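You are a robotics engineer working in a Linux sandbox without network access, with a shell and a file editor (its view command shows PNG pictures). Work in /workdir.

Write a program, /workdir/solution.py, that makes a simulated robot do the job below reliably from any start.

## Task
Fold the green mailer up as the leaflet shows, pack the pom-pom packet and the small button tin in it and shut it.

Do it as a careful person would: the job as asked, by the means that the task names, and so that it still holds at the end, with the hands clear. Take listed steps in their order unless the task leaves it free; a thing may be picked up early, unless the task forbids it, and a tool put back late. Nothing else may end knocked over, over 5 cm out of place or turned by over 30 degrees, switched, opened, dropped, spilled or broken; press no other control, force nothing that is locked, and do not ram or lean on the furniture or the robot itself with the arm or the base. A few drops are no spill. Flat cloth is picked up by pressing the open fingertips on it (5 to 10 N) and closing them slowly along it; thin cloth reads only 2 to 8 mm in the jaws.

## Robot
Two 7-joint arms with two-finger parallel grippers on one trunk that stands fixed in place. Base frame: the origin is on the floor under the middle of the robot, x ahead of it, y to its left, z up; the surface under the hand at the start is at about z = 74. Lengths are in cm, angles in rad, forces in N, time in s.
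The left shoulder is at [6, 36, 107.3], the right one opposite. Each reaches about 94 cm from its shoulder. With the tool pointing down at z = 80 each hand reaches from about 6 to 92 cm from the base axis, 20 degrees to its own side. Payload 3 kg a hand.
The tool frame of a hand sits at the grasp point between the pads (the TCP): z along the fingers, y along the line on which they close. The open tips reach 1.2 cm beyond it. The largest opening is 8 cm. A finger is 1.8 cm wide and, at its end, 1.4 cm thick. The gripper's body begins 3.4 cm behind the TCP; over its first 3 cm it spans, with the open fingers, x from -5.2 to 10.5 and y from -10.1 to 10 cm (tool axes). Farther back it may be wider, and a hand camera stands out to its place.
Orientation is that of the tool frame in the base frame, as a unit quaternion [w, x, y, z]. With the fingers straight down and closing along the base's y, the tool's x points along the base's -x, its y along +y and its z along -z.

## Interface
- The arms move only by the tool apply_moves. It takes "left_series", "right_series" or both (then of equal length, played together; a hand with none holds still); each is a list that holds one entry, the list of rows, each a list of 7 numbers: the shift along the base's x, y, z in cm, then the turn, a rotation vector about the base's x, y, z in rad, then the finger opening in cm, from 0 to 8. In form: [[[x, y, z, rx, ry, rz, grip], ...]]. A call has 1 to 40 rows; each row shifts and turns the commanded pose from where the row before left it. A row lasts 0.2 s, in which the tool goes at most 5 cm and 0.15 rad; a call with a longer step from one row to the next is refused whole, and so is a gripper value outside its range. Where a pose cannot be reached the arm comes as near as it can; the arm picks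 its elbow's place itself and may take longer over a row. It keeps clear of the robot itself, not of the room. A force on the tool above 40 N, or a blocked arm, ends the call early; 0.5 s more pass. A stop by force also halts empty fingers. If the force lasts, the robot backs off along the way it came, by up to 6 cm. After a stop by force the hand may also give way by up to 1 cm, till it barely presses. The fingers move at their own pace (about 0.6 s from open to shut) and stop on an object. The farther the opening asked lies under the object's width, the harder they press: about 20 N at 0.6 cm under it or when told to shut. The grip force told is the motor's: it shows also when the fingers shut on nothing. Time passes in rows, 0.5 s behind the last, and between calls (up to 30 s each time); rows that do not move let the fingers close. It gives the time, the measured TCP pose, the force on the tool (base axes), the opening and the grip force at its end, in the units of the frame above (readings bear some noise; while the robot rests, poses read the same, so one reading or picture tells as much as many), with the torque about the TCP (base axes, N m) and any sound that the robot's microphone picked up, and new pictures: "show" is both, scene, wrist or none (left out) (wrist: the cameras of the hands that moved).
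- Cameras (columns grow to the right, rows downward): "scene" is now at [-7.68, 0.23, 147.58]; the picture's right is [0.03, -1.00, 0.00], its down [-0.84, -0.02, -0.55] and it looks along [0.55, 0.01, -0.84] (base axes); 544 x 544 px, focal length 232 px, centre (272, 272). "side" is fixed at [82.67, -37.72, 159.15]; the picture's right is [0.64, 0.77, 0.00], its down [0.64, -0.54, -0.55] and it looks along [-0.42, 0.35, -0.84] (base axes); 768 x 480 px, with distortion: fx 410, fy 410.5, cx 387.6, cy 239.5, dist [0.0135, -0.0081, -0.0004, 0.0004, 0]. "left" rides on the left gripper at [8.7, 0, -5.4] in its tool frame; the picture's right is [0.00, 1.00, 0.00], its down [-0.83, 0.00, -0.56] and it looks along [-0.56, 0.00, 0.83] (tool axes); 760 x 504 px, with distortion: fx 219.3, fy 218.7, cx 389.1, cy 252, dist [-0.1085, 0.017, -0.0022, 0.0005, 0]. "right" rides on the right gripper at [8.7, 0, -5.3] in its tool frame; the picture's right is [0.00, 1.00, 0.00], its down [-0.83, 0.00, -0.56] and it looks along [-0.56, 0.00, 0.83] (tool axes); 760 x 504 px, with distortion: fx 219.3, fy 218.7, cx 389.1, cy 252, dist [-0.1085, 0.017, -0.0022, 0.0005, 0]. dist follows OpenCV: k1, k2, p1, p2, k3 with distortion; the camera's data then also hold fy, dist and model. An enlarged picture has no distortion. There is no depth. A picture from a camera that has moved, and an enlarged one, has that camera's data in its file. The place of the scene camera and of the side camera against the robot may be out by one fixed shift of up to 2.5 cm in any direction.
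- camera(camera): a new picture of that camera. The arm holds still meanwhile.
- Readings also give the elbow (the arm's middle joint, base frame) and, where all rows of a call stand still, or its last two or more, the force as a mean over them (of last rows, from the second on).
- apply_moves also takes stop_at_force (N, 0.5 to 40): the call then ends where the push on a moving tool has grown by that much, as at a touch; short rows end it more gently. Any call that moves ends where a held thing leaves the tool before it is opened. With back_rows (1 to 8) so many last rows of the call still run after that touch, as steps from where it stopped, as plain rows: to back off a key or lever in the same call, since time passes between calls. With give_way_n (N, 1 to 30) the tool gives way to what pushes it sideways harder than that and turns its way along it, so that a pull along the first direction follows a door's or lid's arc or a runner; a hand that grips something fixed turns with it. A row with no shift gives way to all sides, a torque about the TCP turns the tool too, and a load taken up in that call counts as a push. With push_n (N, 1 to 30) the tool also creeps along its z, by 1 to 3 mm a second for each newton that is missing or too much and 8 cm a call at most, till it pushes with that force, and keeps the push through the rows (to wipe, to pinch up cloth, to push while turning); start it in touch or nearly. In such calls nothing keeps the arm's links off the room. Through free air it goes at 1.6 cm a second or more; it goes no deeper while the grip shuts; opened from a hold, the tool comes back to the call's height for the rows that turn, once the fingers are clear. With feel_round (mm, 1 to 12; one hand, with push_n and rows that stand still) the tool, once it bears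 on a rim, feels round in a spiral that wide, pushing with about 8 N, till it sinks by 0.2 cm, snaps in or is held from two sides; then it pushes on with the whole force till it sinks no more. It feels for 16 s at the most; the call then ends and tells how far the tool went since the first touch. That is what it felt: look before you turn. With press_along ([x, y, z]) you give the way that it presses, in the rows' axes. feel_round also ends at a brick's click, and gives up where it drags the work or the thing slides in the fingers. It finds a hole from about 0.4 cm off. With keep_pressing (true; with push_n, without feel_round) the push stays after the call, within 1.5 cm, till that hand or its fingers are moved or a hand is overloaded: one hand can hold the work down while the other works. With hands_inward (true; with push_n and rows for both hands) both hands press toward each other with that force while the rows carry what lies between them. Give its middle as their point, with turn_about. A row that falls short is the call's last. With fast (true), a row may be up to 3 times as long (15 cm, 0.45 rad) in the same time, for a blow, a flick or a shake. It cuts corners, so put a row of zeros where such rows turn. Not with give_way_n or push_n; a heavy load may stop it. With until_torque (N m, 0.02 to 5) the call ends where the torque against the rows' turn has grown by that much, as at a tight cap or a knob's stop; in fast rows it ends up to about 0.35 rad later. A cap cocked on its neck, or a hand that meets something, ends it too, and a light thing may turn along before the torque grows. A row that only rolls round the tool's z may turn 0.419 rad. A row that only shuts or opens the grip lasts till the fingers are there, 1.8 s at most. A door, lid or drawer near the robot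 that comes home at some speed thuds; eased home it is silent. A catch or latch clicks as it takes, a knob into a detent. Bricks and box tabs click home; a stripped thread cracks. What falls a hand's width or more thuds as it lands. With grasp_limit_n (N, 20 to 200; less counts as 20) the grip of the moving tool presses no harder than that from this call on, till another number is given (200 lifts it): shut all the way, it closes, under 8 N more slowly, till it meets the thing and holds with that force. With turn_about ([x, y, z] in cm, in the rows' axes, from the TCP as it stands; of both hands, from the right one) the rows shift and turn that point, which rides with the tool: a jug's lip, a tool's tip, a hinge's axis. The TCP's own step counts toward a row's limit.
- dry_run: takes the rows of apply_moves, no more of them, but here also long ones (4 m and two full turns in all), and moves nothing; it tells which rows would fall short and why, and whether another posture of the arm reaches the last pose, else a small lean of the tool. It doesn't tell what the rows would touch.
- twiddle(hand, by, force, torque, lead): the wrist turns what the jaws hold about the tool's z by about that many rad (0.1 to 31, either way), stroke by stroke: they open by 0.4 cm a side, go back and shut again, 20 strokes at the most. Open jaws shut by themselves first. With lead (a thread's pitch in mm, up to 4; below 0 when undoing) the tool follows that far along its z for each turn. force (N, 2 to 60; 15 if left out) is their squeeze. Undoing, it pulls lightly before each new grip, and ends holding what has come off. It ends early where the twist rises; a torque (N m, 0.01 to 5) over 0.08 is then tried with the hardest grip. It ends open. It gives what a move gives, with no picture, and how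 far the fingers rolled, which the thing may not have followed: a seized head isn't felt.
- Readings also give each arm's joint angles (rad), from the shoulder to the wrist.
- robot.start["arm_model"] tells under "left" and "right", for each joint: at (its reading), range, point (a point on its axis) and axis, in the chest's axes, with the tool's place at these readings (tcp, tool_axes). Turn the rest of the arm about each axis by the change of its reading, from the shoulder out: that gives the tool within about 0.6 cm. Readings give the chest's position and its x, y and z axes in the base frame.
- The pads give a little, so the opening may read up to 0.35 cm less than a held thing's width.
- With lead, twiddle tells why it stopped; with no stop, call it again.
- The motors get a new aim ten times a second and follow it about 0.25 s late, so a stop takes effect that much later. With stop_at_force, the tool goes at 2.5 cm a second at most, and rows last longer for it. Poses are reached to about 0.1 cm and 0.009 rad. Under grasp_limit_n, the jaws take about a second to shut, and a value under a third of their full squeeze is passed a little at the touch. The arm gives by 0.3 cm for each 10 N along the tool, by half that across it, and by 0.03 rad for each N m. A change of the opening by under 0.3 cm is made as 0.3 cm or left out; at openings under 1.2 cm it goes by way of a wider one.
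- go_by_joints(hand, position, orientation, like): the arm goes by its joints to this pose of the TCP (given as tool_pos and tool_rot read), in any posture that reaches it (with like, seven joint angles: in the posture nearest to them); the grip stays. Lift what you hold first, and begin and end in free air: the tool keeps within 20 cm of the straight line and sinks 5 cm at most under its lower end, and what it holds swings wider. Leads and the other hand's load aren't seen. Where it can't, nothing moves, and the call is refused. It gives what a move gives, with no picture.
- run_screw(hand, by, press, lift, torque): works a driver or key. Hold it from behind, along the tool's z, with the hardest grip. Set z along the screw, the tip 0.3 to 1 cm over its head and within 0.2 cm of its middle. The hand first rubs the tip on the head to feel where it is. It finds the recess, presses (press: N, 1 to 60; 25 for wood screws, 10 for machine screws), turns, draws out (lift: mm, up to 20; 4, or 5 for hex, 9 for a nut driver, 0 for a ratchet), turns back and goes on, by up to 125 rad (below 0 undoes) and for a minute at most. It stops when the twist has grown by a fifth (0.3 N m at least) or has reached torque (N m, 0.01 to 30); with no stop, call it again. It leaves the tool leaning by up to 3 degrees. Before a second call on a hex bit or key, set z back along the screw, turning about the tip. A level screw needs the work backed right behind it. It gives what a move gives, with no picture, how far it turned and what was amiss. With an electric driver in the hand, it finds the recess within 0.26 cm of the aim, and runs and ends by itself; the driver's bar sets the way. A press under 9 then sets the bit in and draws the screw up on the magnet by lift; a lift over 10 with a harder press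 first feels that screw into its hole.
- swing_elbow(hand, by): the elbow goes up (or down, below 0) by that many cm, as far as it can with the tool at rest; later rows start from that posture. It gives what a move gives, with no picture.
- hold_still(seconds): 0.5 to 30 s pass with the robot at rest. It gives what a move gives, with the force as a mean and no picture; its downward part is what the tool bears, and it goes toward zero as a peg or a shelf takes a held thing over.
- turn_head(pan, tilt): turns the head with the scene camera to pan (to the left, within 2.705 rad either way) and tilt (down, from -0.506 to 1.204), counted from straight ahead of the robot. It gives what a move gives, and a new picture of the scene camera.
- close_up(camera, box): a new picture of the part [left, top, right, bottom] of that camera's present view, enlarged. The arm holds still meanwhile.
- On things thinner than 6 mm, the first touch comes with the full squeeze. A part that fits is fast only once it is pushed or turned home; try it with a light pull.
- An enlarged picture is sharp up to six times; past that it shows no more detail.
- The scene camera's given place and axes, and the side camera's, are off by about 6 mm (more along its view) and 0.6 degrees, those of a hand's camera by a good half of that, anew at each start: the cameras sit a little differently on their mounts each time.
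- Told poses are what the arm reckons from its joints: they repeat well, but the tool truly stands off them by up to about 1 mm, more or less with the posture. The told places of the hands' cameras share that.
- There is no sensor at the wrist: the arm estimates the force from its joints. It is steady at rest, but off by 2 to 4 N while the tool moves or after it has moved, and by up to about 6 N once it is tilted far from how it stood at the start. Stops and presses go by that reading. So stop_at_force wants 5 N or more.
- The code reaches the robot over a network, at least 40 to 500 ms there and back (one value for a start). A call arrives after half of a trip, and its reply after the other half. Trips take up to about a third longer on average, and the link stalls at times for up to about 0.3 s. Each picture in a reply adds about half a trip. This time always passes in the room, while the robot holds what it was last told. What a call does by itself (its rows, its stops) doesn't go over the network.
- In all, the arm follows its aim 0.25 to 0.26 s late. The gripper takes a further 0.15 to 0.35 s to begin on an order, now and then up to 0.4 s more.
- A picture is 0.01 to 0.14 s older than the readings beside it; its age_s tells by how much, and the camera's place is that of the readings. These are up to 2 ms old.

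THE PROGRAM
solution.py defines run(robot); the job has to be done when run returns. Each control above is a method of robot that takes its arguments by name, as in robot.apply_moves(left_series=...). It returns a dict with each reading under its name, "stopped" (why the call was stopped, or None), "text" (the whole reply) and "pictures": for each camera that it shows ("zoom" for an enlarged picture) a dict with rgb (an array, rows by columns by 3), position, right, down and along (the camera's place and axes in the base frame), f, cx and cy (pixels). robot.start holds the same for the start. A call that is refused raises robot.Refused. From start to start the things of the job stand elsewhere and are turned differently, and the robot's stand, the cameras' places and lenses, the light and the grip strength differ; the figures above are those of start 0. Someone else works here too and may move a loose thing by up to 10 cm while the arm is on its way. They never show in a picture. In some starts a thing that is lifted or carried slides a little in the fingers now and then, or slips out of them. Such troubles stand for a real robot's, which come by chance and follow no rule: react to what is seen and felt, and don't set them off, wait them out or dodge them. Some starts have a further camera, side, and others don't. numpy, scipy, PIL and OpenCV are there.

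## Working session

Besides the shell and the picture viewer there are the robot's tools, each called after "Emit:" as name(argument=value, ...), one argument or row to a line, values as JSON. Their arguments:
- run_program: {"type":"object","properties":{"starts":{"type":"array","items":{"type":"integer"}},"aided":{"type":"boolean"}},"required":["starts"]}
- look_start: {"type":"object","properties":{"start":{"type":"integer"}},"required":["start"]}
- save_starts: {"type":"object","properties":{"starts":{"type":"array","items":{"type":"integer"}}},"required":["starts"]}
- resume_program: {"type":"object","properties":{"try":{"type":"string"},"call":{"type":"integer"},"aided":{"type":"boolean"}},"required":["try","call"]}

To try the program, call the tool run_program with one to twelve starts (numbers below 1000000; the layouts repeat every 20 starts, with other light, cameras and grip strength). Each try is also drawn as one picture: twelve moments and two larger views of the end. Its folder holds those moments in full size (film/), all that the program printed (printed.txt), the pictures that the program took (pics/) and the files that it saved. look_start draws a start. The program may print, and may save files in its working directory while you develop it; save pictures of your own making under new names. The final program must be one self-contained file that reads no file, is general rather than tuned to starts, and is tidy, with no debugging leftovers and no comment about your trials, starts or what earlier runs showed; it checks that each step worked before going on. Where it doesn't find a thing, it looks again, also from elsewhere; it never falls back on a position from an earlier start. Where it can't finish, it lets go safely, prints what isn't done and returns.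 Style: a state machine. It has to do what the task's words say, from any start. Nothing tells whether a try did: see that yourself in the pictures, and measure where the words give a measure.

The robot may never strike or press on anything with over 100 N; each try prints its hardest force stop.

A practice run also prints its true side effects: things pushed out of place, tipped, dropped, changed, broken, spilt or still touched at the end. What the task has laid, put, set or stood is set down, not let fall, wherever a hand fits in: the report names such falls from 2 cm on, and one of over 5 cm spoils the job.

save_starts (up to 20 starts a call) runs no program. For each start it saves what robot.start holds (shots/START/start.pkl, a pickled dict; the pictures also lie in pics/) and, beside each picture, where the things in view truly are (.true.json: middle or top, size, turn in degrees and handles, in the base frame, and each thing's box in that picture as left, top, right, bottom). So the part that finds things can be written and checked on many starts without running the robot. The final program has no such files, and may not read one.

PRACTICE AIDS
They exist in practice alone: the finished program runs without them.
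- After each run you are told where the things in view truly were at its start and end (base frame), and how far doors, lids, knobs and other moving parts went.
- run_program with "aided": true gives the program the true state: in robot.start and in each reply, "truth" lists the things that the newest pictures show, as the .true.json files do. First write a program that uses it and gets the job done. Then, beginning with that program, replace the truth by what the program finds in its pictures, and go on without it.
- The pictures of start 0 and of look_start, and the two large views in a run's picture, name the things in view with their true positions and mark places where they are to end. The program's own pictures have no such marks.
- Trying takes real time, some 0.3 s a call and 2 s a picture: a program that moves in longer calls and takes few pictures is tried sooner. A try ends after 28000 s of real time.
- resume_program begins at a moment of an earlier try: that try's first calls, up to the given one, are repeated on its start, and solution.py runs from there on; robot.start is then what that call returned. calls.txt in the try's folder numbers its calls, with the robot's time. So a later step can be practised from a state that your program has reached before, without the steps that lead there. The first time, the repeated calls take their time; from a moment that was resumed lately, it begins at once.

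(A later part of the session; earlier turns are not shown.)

```bash
cd /workdir; wc -l dev/*.py; cat dev/lib.py
```

```text
    7 dev/crop.py
   20 dev/dp.py
   12 dev/geo.py
   84 dev/kin.py
  184 dev/lib.py
   90 dev/model.py
   16 dev/opt.py
   16 dev/sheet.py
  141 dev/steps.py
  570 total
import numpy as np, cv2, json, time
from scipy.spatial.transform import Rotation as Rot
np.set_printoptions(precision=2, suppress=True, linewidth=160)
HANDS=('left','right')
rad=np.radians
LOG=open('log.txt' if __name__!='lib' else '/dev/stdout','w')
def print(*a): LOG.write(' '.join(map(str,a))+'\n'); LOG.flush()
def A(*a): return np.array(a,float)
def rot(axis,deg):
    a={'x':(1,0,0),'y':(0,1,0),'z':(0,0,1)}[axis] if isinstance(axis,str) else axis
    a=np.array(a,float); return Rot.from_rotvec(a/np.linalg.norm(a)*rad(deg)).as_matrix()
DOWN=np.diag([-1.,1,-1])
def qmat(q): return Rot.from_quat([q[1],q[2],q[3],q[0]]).as_matrix()
def rvec(R): return Rot.from_matrix(R).as_rotvec()
SHORT={'left lid wing':'Lw','right lid wing':'Rw','tuck flap':'tuck','lid':'lid','back wall':'back','front wall':'front','left back ear':'Lbe','right back ear':'Rbe','left front ear':'Lfe','right front ear':'Rfe','left outer wall':'Lo','right outer wall':'Ro','left wall top':'Lt','right wall top':'Rt','left inner wall':'Li','right inner wall':'Ri'}
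class Bot:
    def __init__(s,robot):
        s.r=robot; s.last=robot.start; s.cmd={}; s.grip={}; s.T={}; s.seen(robot.start)
        for h in HANDS: s.sync(h); s.grip[h]=float(np.clip(round(s.last[h+'_opening'],1),0,8))
    def seen(s,r):
        s.fresh={}
        for t in r.get('truth') or []: s.T[t['name']]=t; s.fresh[t['name']]=t
    def pose(s,h): return np.array(s.last[h+'_tool_pos'],float), qmat(s.last[h+'_tool_rot'])
    def sync(s,h): s.cmd[h]=s.pose(h)
    def force(s,h): return np.array(s.last[h+'_contact_force'])
    def plan(s,h,w,v,wv):
        p,R=s.cmd[h]; g=s.grip[h]; out=[]
        return out
    def go(s,left=None,right=None,v=3.0,w=0.14,tag=None,**kw):
        """each: list of (p,R,g) waypoints (None keeps)"""
        W={h:(x if isinstance(x,list) else [x]) for h,x in (('left',left),('right',right)) if x is not None}
        n=max(len(x) for x in W.values())
        cur={h:(s.cmd[h][0],s.cmd[h][1],s.grip[h]) for h in W}
        rows={h:[] for h in W}; poses={h:[] for h in W}
        for i in range(n):
            tg={}; k=1
            for h in W:
                x=W[h][min(i,len(W[h])-1)]; x=tuple(x)+(None,)*(3-len(x))
                tg[h]=tuple(c if a is None else a for a,c in zip(x,cur[h]))
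                k=max(k,int(np.ceil(np.linalg.norm(tg[h][0]-cur[h][0])/v-1e-6)),int(np.ceil(np.linalg.norm(rvec(tg[h][1]@cur[h][1].T))/w-1e-6)))
            for h in W:
                dp=(tg[h][0]-cur[h][0])/k; dr=rvec(tg[h][1]@cur[h][1].T)/k
                for j in range(k):
                    rows[h].append([*map(float,dp),*map(float,dr),float(tg[h][2])])
                    poses[h].append((cur[h][0]+dp*(j+1),Rot.from_rotvec(dr*(j+1)).as_matrix()@cur[h][1],tg[h][2]))
                cur[h]=tg[h]
        N=len(next(iter(rows.values())))
        for a in range(0,N,40):
            r=s.r.apply_moves(**{h+'_series':[rows[h][a:a+40]] for h in W},**kw); s.last=r; s.seen(r)
            for h in W:
                p,R,g=poses[h][min(a+40,N)-1]; s.cmd[h]=(p,R); s.grip[h]=g
            ex=[l for l in r['text'].split('\n') if not l.startswith(('time_s','left_','right_','chest','head','left joints','right joints','stops so far'))]
            if ex and not r['stopped']: print('  NOTE',tag,' / '.join(ex)[:300])
            for h in W:
                if h+' hand out of reach' in r['text']: s.sync(h)
            if r['stopped']:
                print('  STOP',tag,r['stopped'][:200])
                for h in (HANDS if 'limit' in r['stopped'] else W): s.sync(h)
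                if 'left the tool' in r['stopped'] and n==1: return s.go(left,right,v,w,tag,**kw)
                break
        if tag is not None: s.rep(tag,W)
        return r
    def rep(s,tag,hs=HANDS):
        o=f"[{tag}] t={s.last['time_s']:.0f}"
        for h in hs:
            p,R=s.pose(h); e=np.degrees(np.linalg.norm(rvec(R@s.cmd[h][1].T)))
            d=p-s.cmd[h][0]; o+=f" |{h[0]} "+(f"ERR={d} {e:.0f}d " if np.linalg.norm(d)>0.25 or e>1.5 else "")+"F=%.0f,%.0f,%.0f"%tuple(s.force(h))+(f" g={s.last[h+'_opening']}" if abs(s.last[h+'_opening']-s.grip[h])>0.12 else "")
        if s.joints:
            for h in hs: o+=f" {h[0]}q="+str([int(x) for x in np.degrees(s.last[h+'_joint angles'])]).replace(' ','')
        snd=[l for l in s.last['text'].split('\n') if 'sound' in l.lower() or 'hear' in l.lower()]
        print(o,*snd,s.angs())
    def angs(s):
        m=s.fresh.get('green mailer'); o=f"|| {m['centre']} {m['yaw']:.0f} {m['tilt']} " if m else '|| '
        return o+' '.join(f"{k}={s.fresh['green mailer '+n]['now']:.0f}" for n,k in SHORT.items() if 'green mailer '+n in s.fresh and (abs(s.fresh['green mailer '+n]['now'])>0.7 or k in s.watch))
    watch=(); joints=False
    def ang(s): print(s.angs())
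    def cam(s,c):
        r=s.r.camera(camera=c); s.seen(r); return r['pictures'][c]
    def wait(s,t,tag=None):
        r=s.r.hold_still(seconds=t); s.last=r; s.seen(r)
        if tag: s.rep(tag)
    def zoom(s,c,P,half,name=None):
        """half: cm at the point"""
        if not hasattr(s,'cams'): s.cams={}
        if c in('left','right') or c not in s.cams: s.cams[c]=s.cam(c)
        p=s.cams[c]; u,v=project(p,np.array([P]))[0]; h=half*p['f']/((np.array(P)-p['position'])@p['along'])
        H,W=p['rgb'].shape[:2]; hx=h*W/H
        u=np.clip(u,hx,W-hx); v=np.clip(v,h,H-h)
        r=s.r.close_up(camera=c,box=[int(u-hx),int(v-h),int(u+hx),int(v+h)]); s.seen(r)
        return r['pictures']['zoom']
def project(p,P):
    d=np.asarray(P,float)-p['position']; z=d@p['along']; x=d@p['right']/z; y=d@p['down']/z
    if 'dist' in p:
        k1,k2,p1,p2,k3=p['dist']; r2=x*x+y*y; k=1+r2*(k1+r2*(k2+r2*k3))
        x,y=x*k+2*p1*x*y+p2*(r2+2*x*x),y*k+p1*(r2+2*y*y)+2*p2*x*y
    return np.stack([p['cx']+p['f']*x,p['cy']+p.get('fy',p['f'])*y],-1)
class Frame:
    def __init__(s,x,y,deg,z=74.0): s.o=A(x,y,z); s.R=rot('z',deg); s.deg=deg
    def p(s,*a): return s.o+s.R@np.array(a[0] if len(a)==1 else a,float)
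    def loc(s,p): return s.R.T@(np.array(p)-s.o)
    def at(s,pt,R,tip=(0,0,1.2),g=None):
        """pose that puts the tool point tip at pt (frame coords), R in frame coords"""
        R=s.R@R; return (s.p(pt)-R@np.array(tip,float),R,g)
def truth_frame(b):
    m=b.T['green mailer']; P=[];Q=[]
    return Frame(m['centre'][0],m['centre'][1],m['yaw']+90)

def unproject(p,uv,z):
    uv=np.atleast_2d(np.array(uv,float)); x=(uv[:,0]-p['cx'])/p['f']; y=(uv[:,1]-p['cy'])/p.get('fy',p['f'])
    if 'dist' in p:
        q=cv2.undistortPointsIter(np.stack([x,y],-1)[:,None],np.eye(3),np.array(p['dist'],float),None,None,(3,40,1e-7))[:,0]; x,y=q.T
    d=p['along']+x[:,None]*p['right']+y[:,None]*p['down']
    return p['position']+d*((z-p['position'][2])/d[:,2])[:,None]
def loadpic(f):
    p={k:(np.array(v) if isinstance(v,list) else v) for k,v in json.load(open(f[:-3]+'json')).items()}; p['rgb']=cv2.imread(f)[...,::-1].copy(); return p

def lowest(R,g):
    P=np.array([(x,s*(g/2+y),z) for x,z in((-.9,1.0),(.9,1.0),(-.7,1.2),(.7,1.2)) for y in(0,1.45) for s in(-1,1)]); return (P@R.T)[:,2].min()
Z=lambda d: rot('z',d)@DOWN
def cs(a): return np.cos(rad(a)),np.sin(rad(a))
PIV={'front wall':(-5.65,0),'back wall':(5.65,0),'left outer wall':(0,9.32),'right outer wall':(0,-9.32)}
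def look(b,tag=None):
    b.cam('scene'); m=b.T['green mailer']; P=[(0,0)]; Q=[m['centre'][:2]]
    for k,v in PIV.items():
        if 'green mailer '+k in b.fresh: P.append(v); Q.append(b.fresh['green mailer '+k]['pivot'][:2])
    P=np.array(P,float)@A(1,0)+1j*(np.array(P,float)@A(0,1)); Q=np.array(Q)@A(1,0)+1j*(np.array(Q)@A(0,1))
    r=np.exp(1j*rad(m['yaw']+90))*6+((Q-Q.mean())*np.conj(P-P.mean())).sum(); r/=abs(r); o=Q.mean()-r*P.mean()
    M=Frame(o.real,o.imag,np.degrees(np.angle(r)))
    if tag: print(f'<{tag}>',M.o[:2],round(M.deg,1),b.angs())
    return M
def now(b,k): return b.T['green mailer '+{v:n for n,v in SHORT.items()}[k]]['now']
def tipz(b,h,g=0):
    p,R=b.pose(h); return p[2]+lowest(R,g)
def up(w,dz): return (w[0]+A(0,0,dz),)+tuple(w[1:])
def level(b,h,w,z,g=0,n=3):
    """bring the lowest point of the fingers to height z; returns the offset needed"""
    dz=z-(w[0][2]+lowest(w[1],g))
    b.go(**{h:up(w,dz+0.3)},v=0.4); dz+=z+0.3-tipz(b,h,g); o=[]
    for i in range(n):
        b.go(**{h:up(w,dz)},v=0.1); e=z-tipz(b,h,g); o.append(round(float(e),2))
        if abs(e)<0.035: break
        dz+=e*0.8
    return dz,o
def corner_lift(b,h,M,hinge,u,L,spin,d,amax,side=0,key=None,gap=0.12,inset=1.5,holder=None):
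    """hinge point, outward dir u, edge at hinge+L*u+side*v"""
    u=A(*u,0); v=np.cross(A(0,0,1),u); R=Z(spin); O=A(*hinge,0)+side*v
    tip=max([A(x,y,1.2) for x in(-.9,.9) for y in(-1.45,1.45)],key=lambda t:-(R@t)@u)
    def at(a,r,z=0): c,s=cs(a); return M.at(O+r*c*u+A(0,0,r*s+z),R,tip=tip,g=0)
    b.go(**{h:[at(0,L-inset-1.5,4),at(0,L-inset-1.5,0.9)]},v=2); b.go(**{h:at(0,L-inset-1.5,0.1)},v=0.2); zc=tipz(b,h)
    b.go(**{h:[at(0,L-inset-1.5,1),at(0,L+0.6,1)]},v=1)
    dz,o=level(b,h,at(0,L+0.6),zc-0.3+gap)
    b.go(**{h:at(0,L,dz)},v=0.15); p,Rh=b.cmd[holder]; b.go(**{h:at(0,L-d,dz),holder:(p+0.16*M.R@u,Rh)},v=0.12); print(b.force(holder),'  zc',round(zc-74,2),'errs',o,'z',round(tipz(b,h)-zc+0.3,2),'F',b.force(h))
    o=[]
    for aa in ([2,4,6,9,12,15,18,21,24],[27,30,33,amax]):
        b.go(**{h:[at(x,L-d*np.interp(x,(0,10,25,amax),(1,1.1,1.1,0.7)),dz) for x in aa]},v=0.4); o.append((int(now(b,key)),int(b.force(h)@(M.R@u)),b.force(holder)))
    b.wait(4); b.rep('lifted '+str(o),[h])
    b.go(**{h:[at(amax*0.8,L-0.2,dz),at(amax*0.6,L+1,dz),at(amax*0.6,L+1,dz+2)],holder:(p,Rh)},v=0.6)
def lean(az,deg,spin):
    """top of the hand leans toward azimuth az by deg; the camera stands toward azimuth spin"""
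    return rot((-np.sin(rad(az)),np.cos(rad(az)),0),deg)@Z(spin-180)
HAND={1:'left',-1:'right'}
def pinch_wp(M,s,z=4.4,g=None,y=6.6,x=-5.65):
    return M.at((x,s*y,z),lean(s*90,28,s*90),g=g)
def ear_wp(M,s,end,e,z=3.6,r=3.9,back=0):
    """end=+1 back ear, -1 front ear"""
    c,sn=cs(e); u=A(-end*sn,s*c,0); n=A(-end*c,-s*sn,0)
    if end>0: sp=np.interp(e,(0,20,100,150),(90,100,160,170)); R=lean(s*np.interp(e,(0,20,100,150),(90,100,140,150)),np.interp(e,(0,30,100),(42,40,27)),s*sp)
    else: R=lean(s*100,15,s*165)
    P=np.array([(x,y,zz) for x in(-.9,.9) for y in(-1.45,1.45) for zz in(0,-1.0)])@R.T
    return M.at(A(5.65*end,8.99*s,z)+r*u-((P@n).max()+0.15+back)*n,R,g=0)
M0=Frame(0,0,0,0)
def give(R,F):
    """how far the arm yields under the force F"""
    return R@(A(0.02,0.02,0.032)*(R.T@F))
def press(b,h,w,F,n=3):
    """w: pose just touching; F: wanted force on the tool (base axes)"""
    b.go(**{h:up(w,0.8)},v=1.5); b.wait(0.5); f0=b.force(h); p=w[0]-0.75*give(w[1],F); o=[]
    b.go(**{h:[w,(p,w[1])]},v=0.2)
    for i in range(n):
        e=F-(b.force(h)-f0); o.append(b.force(h)-f0)
        if np.abs(e).max()<2: break
        p=p-0.8*give(w[1],e); b.go(**{h:(p,w[1])},v=0.15)
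    print('  press',*[np.round(x) for x in o],'moved',p-w[0])
    return f0
```

```bash
cd /workdir; cat dev/steps.py; tail -30 solution.py; cat dev/log.sh dev/mk.sh
```

```text
NOM=[0.5,0.3,0.2,2.2,0,0.8,0.4]
def home(b,h,w,like=None):
    q=Rot.from_matrix(w[1]).as_quat()
    r=b.r.go_by_joints(hand=h,position=list(map(float,w[0])),orientation=[float(q[3]),*map(float,q[:3])],like=NOM if like is None else [float(x) for x in rad(like)]); b.last=r; b.seen(r); b.cmd[h]=(w[0],w[1]); b.rep('home',[h]) if b.joints else 0
def park(M,s,g=None): return M.at((0,s*20,18),DOWN if 0 else lean(0,0,180),g=g)
def front_wall(b):
    M=look(b,'start'); RH=rot('y',38)@DOWN
    for gap in (0.06,0.05,0.04,0.04):
        b.go(left=M.at((0.5,-1,5),RH,g=8),right=M.at((-11,-4,8),Z(45),g=0))
        press(b,'left',M.at((0.5,-1,0.8),RH),A(0,0,28))
        corner_lift(b,'right',M,(-5.65,0),(-1,0),6.22,45,0.7,36,side=3,key='front',inset=0.5,gap=gap,holder='left')
        b.go(left=M.at((0.5,-1,1.3),RH),v=0.5); M=look(b)
        if now(b,'front')>8: break
    def at(a,r=5.1):
        c,s=cs(a); return M.at((-5.65-r*c-0.15*s,-3,0.15+r*s-0.15*c),rot('y',np.interp(a,(90,145),(-15,-30)))@DOWN,tip=(-0.8,0,1.15))
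    b.go(left=M.at((3.7,3,1.3),RH),right=up(at(6,7.2),1.5)); press(b,'left',M.at((3.7,3,0.8),RH),A(0,0,22)); b.go(right=at(6,7.2),v=0.4)
    b.go(right=[at(12,5.8),at(20,5.3)]+[at(a) for a in range(30,141,10)]+[at(146)],v=0.6); b.wait(6,'held')
    b.go(right=[at(a) for a in range(140,69,-10)]+[up(at(60,7),5)],v=1)
    b.go(left=M.at((3.7,3,1.3),RH),v=0.5); b.go(left=[M.at((6,3,12),RH),park(M,1)],right=park(M,-1)); home(b,'right',park(M,-1))
def pinch(b,M,s):
    h=HAND[s]
    b.go(**{h:[up(pinch_wp(M,s,g=4,x=-6.1),6),pinch_wp(M,s,g=4,x=-6.1)]},v=2)
    b.go(**{h:pinch_wp(M,s,g=1.2,x=-5.8)}); b.go(**{h:pinch_wp(M,s,g=0)},tag='pinch')
def unpinch(b,M,s):
    h=HAND[s]; b.go(**{h:pinch_wp(M,s,g=3)}); b.go(**{h:[up(pinch_wp(M,s,g=3),6),park(M,s)]})
def drag(b,M,s,N):
    k=8; W=[pinch_wp(Frame(*(M.o[:2]+(N.o-M.o)[:2]*i/k),M.deg+(N.deg-M.deg)*i/k),s) for i in range(k+1)]
    b.go(**{HAND[s]:[up(w,0.2) for w in W]+[W[-1]]},v=1.5,w=0.08,tag='drag')
def hold_side(b,M,s,F=15):
    h=HAND[s]; R=lean(s*90,10,s*90)
    b.go(**{h:M.at((0,s*22,14),R,g=8)}); home(b,h,M.at((0,s*20.3,7),R),[-20,30,30,141,-30,12,-55]); press(b,h,M.at((0,s*20.3,0.45),R),A(0,0,F))
def unhold(b,M,s):
    h=HAND[s]; p,R=b.pose(h); b.go(**{h:(p+A(0,0,0.6),R)},v=0.4); b.go(**{h:[(p+A(0,s*2,10),R),park(M,s)]})
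def back_wall(b):
    M=look(b,'front done'); pinch(b,M,-1); drag(b,M,-1,Frame(49,0,0)); M=look(b,'dragged')
    RH=rot('y',38)@DOWN
    b.go(left=[M.at((10,4,8),RH,g=8),M.at((10,4,1.6),RH)]); press(b,'left',M.at((10,4,0.8),RH),A(0,0,16))
    def at(a):
        c,s=cs(a); Rb=rot('y',a*0.4); H=pinch_wp(M0,-1)
        return (M.p(A(5.65-11.3*c,0,11.3*s)+Rb@(H[0]-A(-5.65,0,0))),M.R@Rb@H[1])
    b.go(right=[at(a) for a in range(0,66,5)],v=1,tag='tilt'); b.wait(5); b.go(right=[at(a) for a in range(65,34,-5)],v=1)
    b.go(left=M.at((10,4,1.3),RH),v=0.5); b.go(left=[M.at((15,5,10),RH),M.at((14,22,16),RH),park(M,1)])
    b.go(right=[at(a) for a in range(35,-1,-5)],v=1,tag='down'); hold_side(b,M,1); unpinch(b,M,-1)
    M=look(b,'back set')
    def at(a,r=21.6):
        c,s=cs(a); return M.at((5.65+r*c+0.15*s,0,0.15+r*s-0.15*c),rot('y',np.interp(a,(20,90,150),(-5,15,0)))@DOWN,tip=(0.8,0,1.15),g=0)
    a0=now(b,'back')
    b.go(right=M.at((10,-10,22),DOWN,g=0)); home(b,'right',up(at(a0,24.5),4),[20,65,18,41,-20,75,32])
    b.go(right=at(a0-4,24.5),v=2)
    for A0,A1 in ((a0-3,60),(60,100),(100,135),(135,148),(148,156)):
        b.go(right=[at(a,np.interp(a,(a0,55,100,150),(22.7,22.2,21.2,21))) for a in np.linspace(A0,A1,6)],v=1.2,tag=f'back {A1}',show='scene')
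    b.wait(6,'held')
    b.go(right=[at(a) for a in range(150,69,-10)]+[up(at(70),4)],v=2)
    b.go(right=[M.at((12,-22,28),DOWN),park(M,-1)]); look(b,'back done')
EARS={1:[(7.5,13.2,3.8,65,44,95),(6.1,13.6,3.9,98,45,135),(4.5,13.4,3.8,114,41,155),(3.0,12.5,4.1,120,37,155),(1.6,10.7,4.3,140,26,155),(1.5,8.3,4.4,154,23,176),(2.2,6.5,4.5,158,24,188),(3.2,5.5,4.6,158,26,192)],
-1:[(-6.9,12.4,3.9,100,8,170),(-5.7,12.6,3.8,100,8,170),(-4.7,12.7,3.9,100,8,170),(-3.4,12.3,3.9,100,8,170),(-2.0,10.7,3.9,100,10,170),(-1.5,8.6,3.9,100,12,170),(-2.0,6.9,3.9,100,14,170),(-2.8,6.1,3.9,100,14,170)]}
def pose(M,s,k,d=(0,0,0),g=0): return M.at((k[0]+d[0],s*(k[1]+d[1]),k[2]+d[2]),lean(s*k[3],k[4],s*k[5]),g=g)
def ears(b,M,s):
    h=HAND[s]; K=EARS[1]
    b.go(**{h:M.at((3,s*25,15),lean(0,0,s*130),g=0)}); home(b,h,pose(M,s,K[0],(1.5,6,5)),[15,39,-3,110,55,59,-114]); b.go(**{h:[pose(M,s,K[0],(1.5,4,1)),pose(M,s,K[0],(1.5,0,0))]})
    b.go(**{h:[pose(M,s,k) for k in K[:5]]},v=0.7,w=0.1,tag='be90',show='scene'); b.go(**{h:[pose(M,s,k) for k in K[5:]]},v=0.6,w=0.1,show='scene'); b.wait(5,'be')
    b.go(**{h:[pose(M,s,k) for k in K[6:2:-1]]},v=1.2); K2=EARS[-1]
    b.go(**{h:[pose(M,s,K[3],(-2,2,6)),pose(M,s,K2[0],(-1.2,0,6)),pose(M,s,K2[0],(-1.2,0,0))]},v=2); K=K2
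    b.go(**{h:[pose(M,s,k) for k in K]},v=0.7,w=0.1,show='scene'); b.wait(5,'fe')
    b.go(**{h:[pose(M,s,k) for k in K[6:2:-1]]},v=1.2); b.go(**{h:[pose(M,s,K[3],(0,1,6)),park(M,s)]},tag='ears done')
def pinch2(b,M,s):
    h=HAND[s]; home(b,h,up(pinch_wp(M,s,x=-6.1),7),[-30,38,47,142,-48,3,-34]); pinch(b,M,s)
def be_wp(e,az,ln,sp,g,r,h):
    R=lean(az,ln,sp); c,sn=cs(e); u=A(-sn,c,0); n=A(-c,-sn,0)
    sg=-np.sign(R[:,1]@n); P=np.array([(a,sg*g/2,z) for a in(-.9,.9) for z in(1.2,0)])@R.T
    p=A(5.65,8.99,h)+r*u-R@A(0,sg*g/2,1.2); p=p-n*(((p+P-A(5.65,8.99,0))@n).max()+0.15)
    return (p,R,g)
MIR=np.diag([1.,-1,1])
def put(M,s,w,d=(0,0,0),g=None):
    """a left-hand pose in mailer coordinates, for the hand on side s"""
    p,R=w[0]+A(*d),w[1]
    if s<0: p,R=MIR@p,MIR@R@MIR
    return (M.p(p),M.R@R,w[2] if g is None else g)
BE=[(0,88,28,92,8,4.5,1.4),(15,90,28,96,7.8,4.5,1.4),(30,94,28,106,6.8,4.5,1.7),(50,102,25,130,5.4,4.5,2.8),(70,120,17,156,4.4,4.5,3.6),(90,180,13,174,3.4,4.5,3.8),(110,200,17,180,3.0,4.6,4.0),(125,207,20,182,3.0,4.7,4.2),(138,210,22,184,3.0,4.7,4.3)]
FE=[(-20,4.4,2.3),(0,4.3,2.3),(20,4.2,2.3),(40,4.1,2.4),(60,4.1,2.6),(80,4.1,2.8),(100,4.1,3.0),(120,4.1,3.2),(135,4.1,3.4),(145,4.1,3.5)]
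def fe_wp(e,r,h):
    c,sn=cs(e); P=A(-5.65,8.99,h)+r*A(sn,c,0)-0.15*A(c,-sn,0); R=lean(90,38,180); t=np.interp(e,(85,95),(-0.8,0.8))
    return (P-R@A(t,4,1.2),R,8)
def ears(b,M,s,back=True):
    h=HAND[s]; K=[be_wp(*k) for k in BE]; P=lambda w,d=(0,0,0),g=None: put(M,s,w,d,g)
    if back:
        stage(b,M,s,P(K[0]),[-10,22,23,131,50,34,-122]); b.go(**{h:[P(K[0],(2.5,5,2)),P(K[0],(2.5,0,0))]})
        b.go(**{h:[P(k) for k in K[:3]]},v=0.5,w=0.08,tag='be30')
        b.go(**{h:[P(k) for k in K[3:6]]},v=0.5,w=0.08,show='scene'); b.go(**{h:[P(k) for k in K[6:]]},v=0.6,w=0.1,show='scene'); b.wait(5,'be')
        b.go(**{h:[P(K[7]),P(K[6]),P(K[5],g=4),P(K[5],(-1,1,6),g=4)]},v=1.2)
    K=[fe_wp(*k) for k in FE]
    stage(b,M,s,P(K[0]),[10,10,10,140,80,30,-50]); b.go(**{h:[P(K[0],(-2,2,6)),P(K[0],(-2,0,0.3)),P(K[0])]},v=2)
    b.go(**{h:[P(k) for k in K[:3]]},v=0.5,w=0.1,tag='fe20',show='scene')
    b.go(**{h:[P(k) for k in K[3:]]},v=0.7,w=0.1,show='scene'); b.wait(5,'fe')
    b.go(**{h:[P(k) for k in K[8:4:-1]]},v=1.2); b.go(**{h:[P(K[5],(0,2,6)),park(M,s)]},tag='ears done')
def raise_side(b,M,s,lift=3.0):
    h=HAND[s]; o=HAND[-s]; P=lambda w,d=(0,0,0),g=None: put(M,s,w,d,g); H=pinch_wp(M,-s)
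    def pad(y,z,ln,x): R=lean(90,ln,180); return (A(x,y,z)-R@A(0,4,1.2),R,8)
    def arc(a):
        c,sn=cs(a); ln=np.interp(a,(30,90),(33,15)); cl,sl=cs(ln); x=np.interp(a,(15,60),(-4.2,-2))
        return pad(9.32+13.2*c+0.15*sn-1.5*sl+np.interp(a,(50,90),(0,0.3)),0.15+13.2*sn-1.5*cl,ln,x)
    stage(b,M,s,P(pad(24.5,8,33,-4.2)),[0,25,20,135,75,40,-55]); b.go(**{h:P(pad(24.5,6,33,-4.2))}); b.go(**{h:P(pad(24,1.15,33,-4.2)),o:up(H,lift)},v=1,tag='lifted',show='scene')
    b.go(**{h:P(pad(21.6,1.15,33,-4.2))},v=0.4,tag='hook',show='scene')
    b.go(**{h:[P(pad(21.4,1.3,33,-4.2)),P(arc(15))],o:[up(H,0.3),up(H,-0.2)]},v=0.4,tag='down',show='scene')
    b.go(**{h:[P(arc(a)) for a in range(20,51,5)]},v=0.8,tag='50',show='scene')
    b.go(**{h:[P(arc(a)) for a in range(55,91,5)]},v=0.8,tag='90',show='scene'); b.wait(4,'held')
    b.go(**{h:[P(arc(a)) for a in range(85,44,-10)]+[P(arc(45),(0,1,5))]},v=1.5); look(b,'raised')
def roll_side(b,M,s):
    h=HAND[s]; R=lean(0,0,180); g=4.5; X=-1.5
    def P(y,z,g=g): return M.at((X,s*(y+g/2+1.45),z),R,g=g)
    def arc(a): c,sn=cs(a); return P(9.32+13.2*c+0.15*sn,13.2*sn-1.3)
    def roll(f,r):
        c,sn=cs(f); c2,s2=cs(f/2); return P(9.32-0.68*s2-r*sn+0.15*c,6.46+0.68*c2+r*c+0.15*sn)
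    b.go(**{h:[up(arc(38),8),arc(38)]},v=2)
    b.go(**{h:[arc(a) for a in range(45,91,5)]},v=0.8,tag='90',show='scene')
    b.go(**{h:[roll(f,np.interp(f,(0,90),(5.1,4.9))) for f in range(10,51,10)]},v=0.6,tag='roll50',show='scene')
    b.go(**{h:[roll(f,np.interp(f,(0,90),(5.1,4.9))) for f in range(60,91,10)]},v=0.6,tag='roll90',show='scene')
    b.go(**{h:[P(3.8,5.5),P(3.8,4),P(3.9,2.6)]},v=0.5,tag='down',show='scene')
    for gg in(3.3,2.3,1.3): b.go(**{h:M.at((X,s*(9.55-max(gg,1.1)/2),2.6),R,g=gg)},v=0.15,tag=f'g{gg}')
    for z in (2.3,2.0,1.8,1.6,1.4,1.2):
        b.go(**{h:M.at((X,s*9,z),R)},v=0.1,tag=f'z{z}')
        if b.force(h)[2]>25: break
    b.go(**{h:M.at((X,s*9,z),R,g=0.3)},show='both')
    b.wait(3,'shut'); b.go(**{h:M.at((X,s*9,z),R,g=3)},tag='open'); b.go(**{h:[M.at((X,s*9,10),R),park(M,s)]}); look(b,'side done')
def nudge(b,M,s,x=3.3):
    h=HAND[s]; P=lambda x,z: M.at((x,s*4,z),DOWN,g=0)
    b.go(**{h:[M.at((4,s*20,27),DOWN,g=0),P(15.5,27),P(15.5,20)]}); b.go(**{h:[P(10,21),P(x,21.3)]},v=0.8); b.wait(2); look(b,'nudge')
    b.go(**{h:[P(9,21.3),P(11,27)]},v=0.5); b.go(**{h:M.at((2,s*20,27),DOWN)}); b.sync(h); look(b,'nudged')
def stage(b,M,s,w,like,far=(-2,27,15)):
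    """go to the orientation of w and the posture like, well off the mailer"""
    h=HAND[s]; p=M.p(far[0],s*far[1],far[2]); b.go(**{h:(p,None,w[2])}); home(b,h,(p,w[1]),like)
def pinch2(b,M,s):
    stage(b,M,s,pinch_wp(M,s,g=4),[-30,30,40,140,-30,20,-40],far=(-7,22,15)); pinch(b,M,s)
def sweep_wp(M,a,r,ln):
    c,s=cs(a); R=rot('y',ln)@DOWN; n=A(s,0,-c); P=np.array([(x,0,z) for x,z in((.9,1.0),(.7,1.2),(-.9,1.0),(-.7,1.2))]); tip=P[np.argmin(P@R.T@n)]
    return M.at(A(5.65+r*c,0,0.15+r*s)+0.15*n,R,tip=tip,g=0)
SW=[(100,21,18),(120,21,25),(128,17,33),(135,12,33),(142,8,30),(147,5.8,25),(152,5.7,21),(158,5.7,17)]
def overfold(b,M):
    b.go(right=[M.at((4,-18,28),DOWN,g=0),M.at((16,0,27),DOWN),sweep_wp(M,66,21,10)]); b.go(right=[sweep_wp(M,83,21,15)]+[sweep_wp(M,*k) for k in SW[:2]],v=1.2,tag='120')
    b.go(right=[sweep_wp(M,*k) for k in SW[2:5]],v=1,tag='142',show='scene'); b.go(right=[sweep_wp(M,*k) for k in SW[5:]],v=0.4,show='scene'); b.wait(6,'held')
    b.go(right=[sweep_wp(M,*k) for k in SW[6::-1]]+[sweep_wp(M,80,21,15),up(sweep_wp(M,80,21,15),5)],v=1.5); b.go(right=[M.at((8,-22,28),DOWN),park(M,-1)]); look(b,'back done')
    b.go(**{h:[roll(f,np.interp(f,(0,90),(5.1,4.9))) for f in range(10,51,10)]},v=0.6,tag='roll50',show='scene')
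    b.go(**{h:[roll(f,np.interp(f,(0,90),(5.1,4.9))) for f in range(60,91,10)]},v=0.6,tag='roll90',show='scene')
    b.go(**{h:[P(3.8,5.5),P(3.8,4),P(3.9,2.6)]},v=0.5,tag='down',show='scene')
    for gg in(3.3,2.3,1.3): b.go(**{h:M.at((X,s*(9.55-max(gg,1.1)/2),2.6),R,g=gg)},v=0.15,tag=f'g{gg}')
    for z in (2.3,2.0,1.8,1.6,1.4,1.2):
        b.go(**{h:M.at((X,s*9,z),R)},v=0.1,tag=f'z{z}')
        if b.force(h)[2]>25: break
    b.go(**{h:M.at((X,s*9,z),R,g=0.3)},show='both')
    b.wait(3,'shut'); b.go(**{h:M.at((X,s*9,z),R,g=3)},tag='open'); b.go(**{h:[M.at((X,s*9,10),R),park(M,s)]}); look(b,'side done')
def nudge(b,M,s,x=3.3):
    h=HAND[s]; P=lambda x,z: M.at((x,s*4,z),DOWN,g=0)
    b.go(**{h:[M.at((4,s*20,27),DOWN,g=0),P(15.5,27),P(15.5,20)]}); b.go(**{h:[P(10,21),P(x,21.3)]},v=0.8); b.wait(2); look(b,'nudge')
    b.go(**{h:[P(9,21.3),P(11,27)]},v=0.5); b.go(**{h:M.at((2,s*20,27),DOWN)}); b.sync(h); look(b,'nudged')
def stage(b,M,s,w,like,far=(-2,27,15)):
    """go to the orientation of w and the posture like, well off the mailer"""
    h=HAND[s]; p=M.p(far[0],s*far[1],far[2]); b.go(**{h:(p,None,w[2])}); home(b,h,(p,w[1]),like)
def pinch2(b,M,s):
    stage(b,M,s,pinch_wp(M,s,g=4),[-30,30,40,140,-30,20,-40],far=(-7,22,15)); pinch(b,M,s)
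def sweep_wp(M,a,r,ln):
    c,s=cs(a); R=rot('y',ln)@DOWN; n=A(s,0,-c); P=np.array([(x,0,z) for x,z in((.9,1.0),(.7,1.2),(-.9,1.0),(-.7,1.2))]); tip=P[np.argmin(P@R.T@n)]
    return M.at(A(5.65+r*c,0,0.15+r*s)+0.15*n,R,tip=tip,g=0)
SW=[(100,21,18),(120,21,25),(128,17,33),(135,12,33),(142,8,30),(147,5.8,25),(152,5.7,21),(158,5.7,17)]
def overfold(b,M):
    b.go(right=[M.at((4,-18,28),DOWN,g=0),M.at((16,0,27),DOWN),sweep_wp(M,66,21,10)]); b.go(right=[sweep_wp(M,83,21,15)]+[sweep_wp(M,*k) for k in SW[:2]],v=1.2,tag='120')
    b.go(right=[sweep_wp(M,*k) for k in SW[2:5]],v=1,tag='142',show='scene'); b.go(right=[sweep_wp(M,*k) for k in SW[5:]],v=0.4,show='scene'); b.wait(6,'held')
    b.go(right=[sweep_wp(M,*k) for k in SW[6::-1]]+[sweep_wp(M,80,21,15),up(sweep_wp(M,80,21,15),5)],v=1.5); b.go(right=[M.at((8,-22,28),DOWN),park(M,-1)]); look(b,'back done')
def run(robot):
    b=Bot(robot); b.grip['left']=8; M=look(b,'start'); p,R=b.cmd['left']; b.cmd['left']=(p-A(0,0,0.5),R); b.go(left=(p-A(0,0,0.8),R),v=0.1,tag='hold')
    overfold(b,M); unhold(b,M,1); M=look(b); pinch2(b,M,-1); N=Frame(51.5,0,0); drag(b,M,-1,N); unpinch(b,N,-1); M=look(b,'dragged')
    hold_side(b,M,1); ears(b,M,-1); unhold(b,M,1); M=look(b,'r'); hold_side(b,M,-1); ears(b,M,1); unhold(b,M,-1); M=look(b,'ears')
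#!/bin/bash
d=$(ls -d /workdir/runs/* | tail -1); echo $d; cat $d/log.txt | sed 's/|| \[[^]]*\]/||/; s/out of reach, approached as far as the arm can/OOR/; s/ (the readings are from after the stop)//; s/; the commanded pose is now the measured one//' | cut -c1-230
#!/bin/bash
cd /workdir; cat dev/lib.py dev/steps.py - > solution.py; python3 -m py_compile solution.py
```

Emit:
resume_program(
  try="028_start15",
  call=97,
  aided=true,
)

```text
start 15: the program ran to its end; ended at 394 s after 75 calls; force stops 0; side effects: none; picture: runs/036_start15/film.png
truly, at the start (base frame, cm): green mailer middle [48.0, -5.0, 74.1], turned -71.0 degrees; pom-pom packet middle [48.7, 37.9, 74.9], turned 66.0 degrees; green mailer inside top [48.4, -4.8, 74.3], turned -71.0 degrees; small button tin middle [53.1, -38.1, 74.9], turned -72.0 degrees; green mailer left lid wing middle [61.1, 10.7, 74.1], turned to 0.0 degrees (shut 90.0, open 0.0); end board middle [55.5, 50.3, 79.1], turned -90.0 degrees; green mailer right inner wall middle [54.4, -23.3, 74.1], turned to 0.0 degrees (shut 90.0, open 0.0); green mailer left back ear middle [52.5, 8.7, 74.1], turned to 0.0 degrees (shut 90.0, open 0.0); green mailer right wall top middle [53.3, -20.1, 74.1], turned to 0.0 degrees (shut 90.0, open 0.0); green mailer right outer wall middle [52.1, -16.8, 74.1], turned to -0.0 degrees (shut 90.0, open 0.0); green mailer right front ear middle [43.6, -18.7, 74.1], turned to -0.0 degrees (shut 90.0, open 0.0); green mailer left inner wall middle [41.7, 13.4, 74.1], turned to 0.0 degrees (shut 90.0, open 0.0); green mailer left wall top middle [42.8, 10.1, 74.1], turned to 0.0 degrees (shut 90.0, open 0.0); green mailer right back ear middle [60.0, -13.0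, 74.1], turned to 0.0 degrees (shut 90.0, open 0.0); green mailer left outer wall middle [43.9, 6.8, 74.1], turned to -0.0 degrees (shut 90.0, open 0.0); green mailer tuck flap middle [72.3, 3.5, 74.1], turned to -0.0 degrees (shut 90.0, open 0.0)
truly, at the end (base frame, cm): green mailer middle [48.8, 1.0, 74.2], turned -84.0 degrees; pom-pom packet middle [48.7, 37.9, 74.9], turned 66.0 degrees; green mailer inside top [49.2, 1.0, 74.3], turned -84.0 degrees; small button tin middle [53.1, -38.1, 74.9], turned -72.0 degrees; green mailer right lid wing middle [57.6, -8.7, 85.7], turned to 0.0 degrees (shut 90.0, open 0.0); green mailer left lid wing middle [55.6, 12.2, 85.7], turned to 0.5 degrees (shut 90.0, open 0.0); green mailer right inner wall middle [50.6, -18.3, 74.1], turned to 0.1 degrees (shut 90.0, open 0.0); green mailer right back ear middle [53.8, -8.2, 77.7], turned to 75.5 degrees (shut 90.0, open 0.0); green mailer left inner wall middle [46.9, 20.3, 74.2], turned to 0.1 degrees (shut 90.0, open 0.0); green mailer left front ear middle [43.4, 10.0, 77.9], turned to 79.5 degrees (shut 90.0, open 0.0); green mailer left back ear middle [51.9, 11.0, 77.7], turned to 74.3 degrees (shut 90.0, open 0.0); green mailer right front ear middle [45.2, -8.9, 77.9], turned to 78.6 degrees (shut 90.0, open 0.0); green mailer right wall top middle [50.3, -14.9, 74.2], turned to -0.1 degrees (shut 90.0, open 0.0); green mailer left wall top middle [47.2, 16.9, 74.2], turned to -0.1 degrees (shut 90.0, open 0.0); green mailer right outer wall middle [50.0, -11.4, 74.2], turned to 0.0 degrees (shut 90.0, open 0.0); green mailer left outer wall middle [47.5, 13.4, 74.2], turned to 0.0 degrees (shut 90.0, open 0.0)
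truly, parts that move: green mailer left lid wing turns from 90 (shut) to 0 (open) degrees: 0 at the start, 0 to 0.7 on the way, 0.5 at the end; green mailer right inner wall turns from 90 (shut) to 0 (open) degrees: 0 at the start, 0 to 0.2 on the way, 0.1 at the end; green mailer left back ear turns from 90 (shut) to 0 (open) degrees: 0 at the start, -42.6 to 128.9 on the way, 74.3 at the end; green mailer right wall top turns from 90 (shut) to 0 (open) degrees: 0 at the start, -0.2 to 0 on the way, -0.1 at the end; green mailer right outer wall turns from 90 (shut) to 0 (open) degrees: -0 at the start, -0.1 to 3.8 on the way, 0 at the end; green mailer right front ear turns from 90 (shut) to 0 (open) degrees: -0 at the start, -4.4 to 136.1 on the way, 78.6 at the end; green mailer left inner wall turns from 90 (shut) to 0 (open) degrees: 0 at the start, 0 to 0.3 on the way, 0.1 at the end; green mailer left wall top turns from 90 (shut) to 0 (open) degrees: 0 at the start, -0.3 to 0 on the way, -0.1 at the end
```

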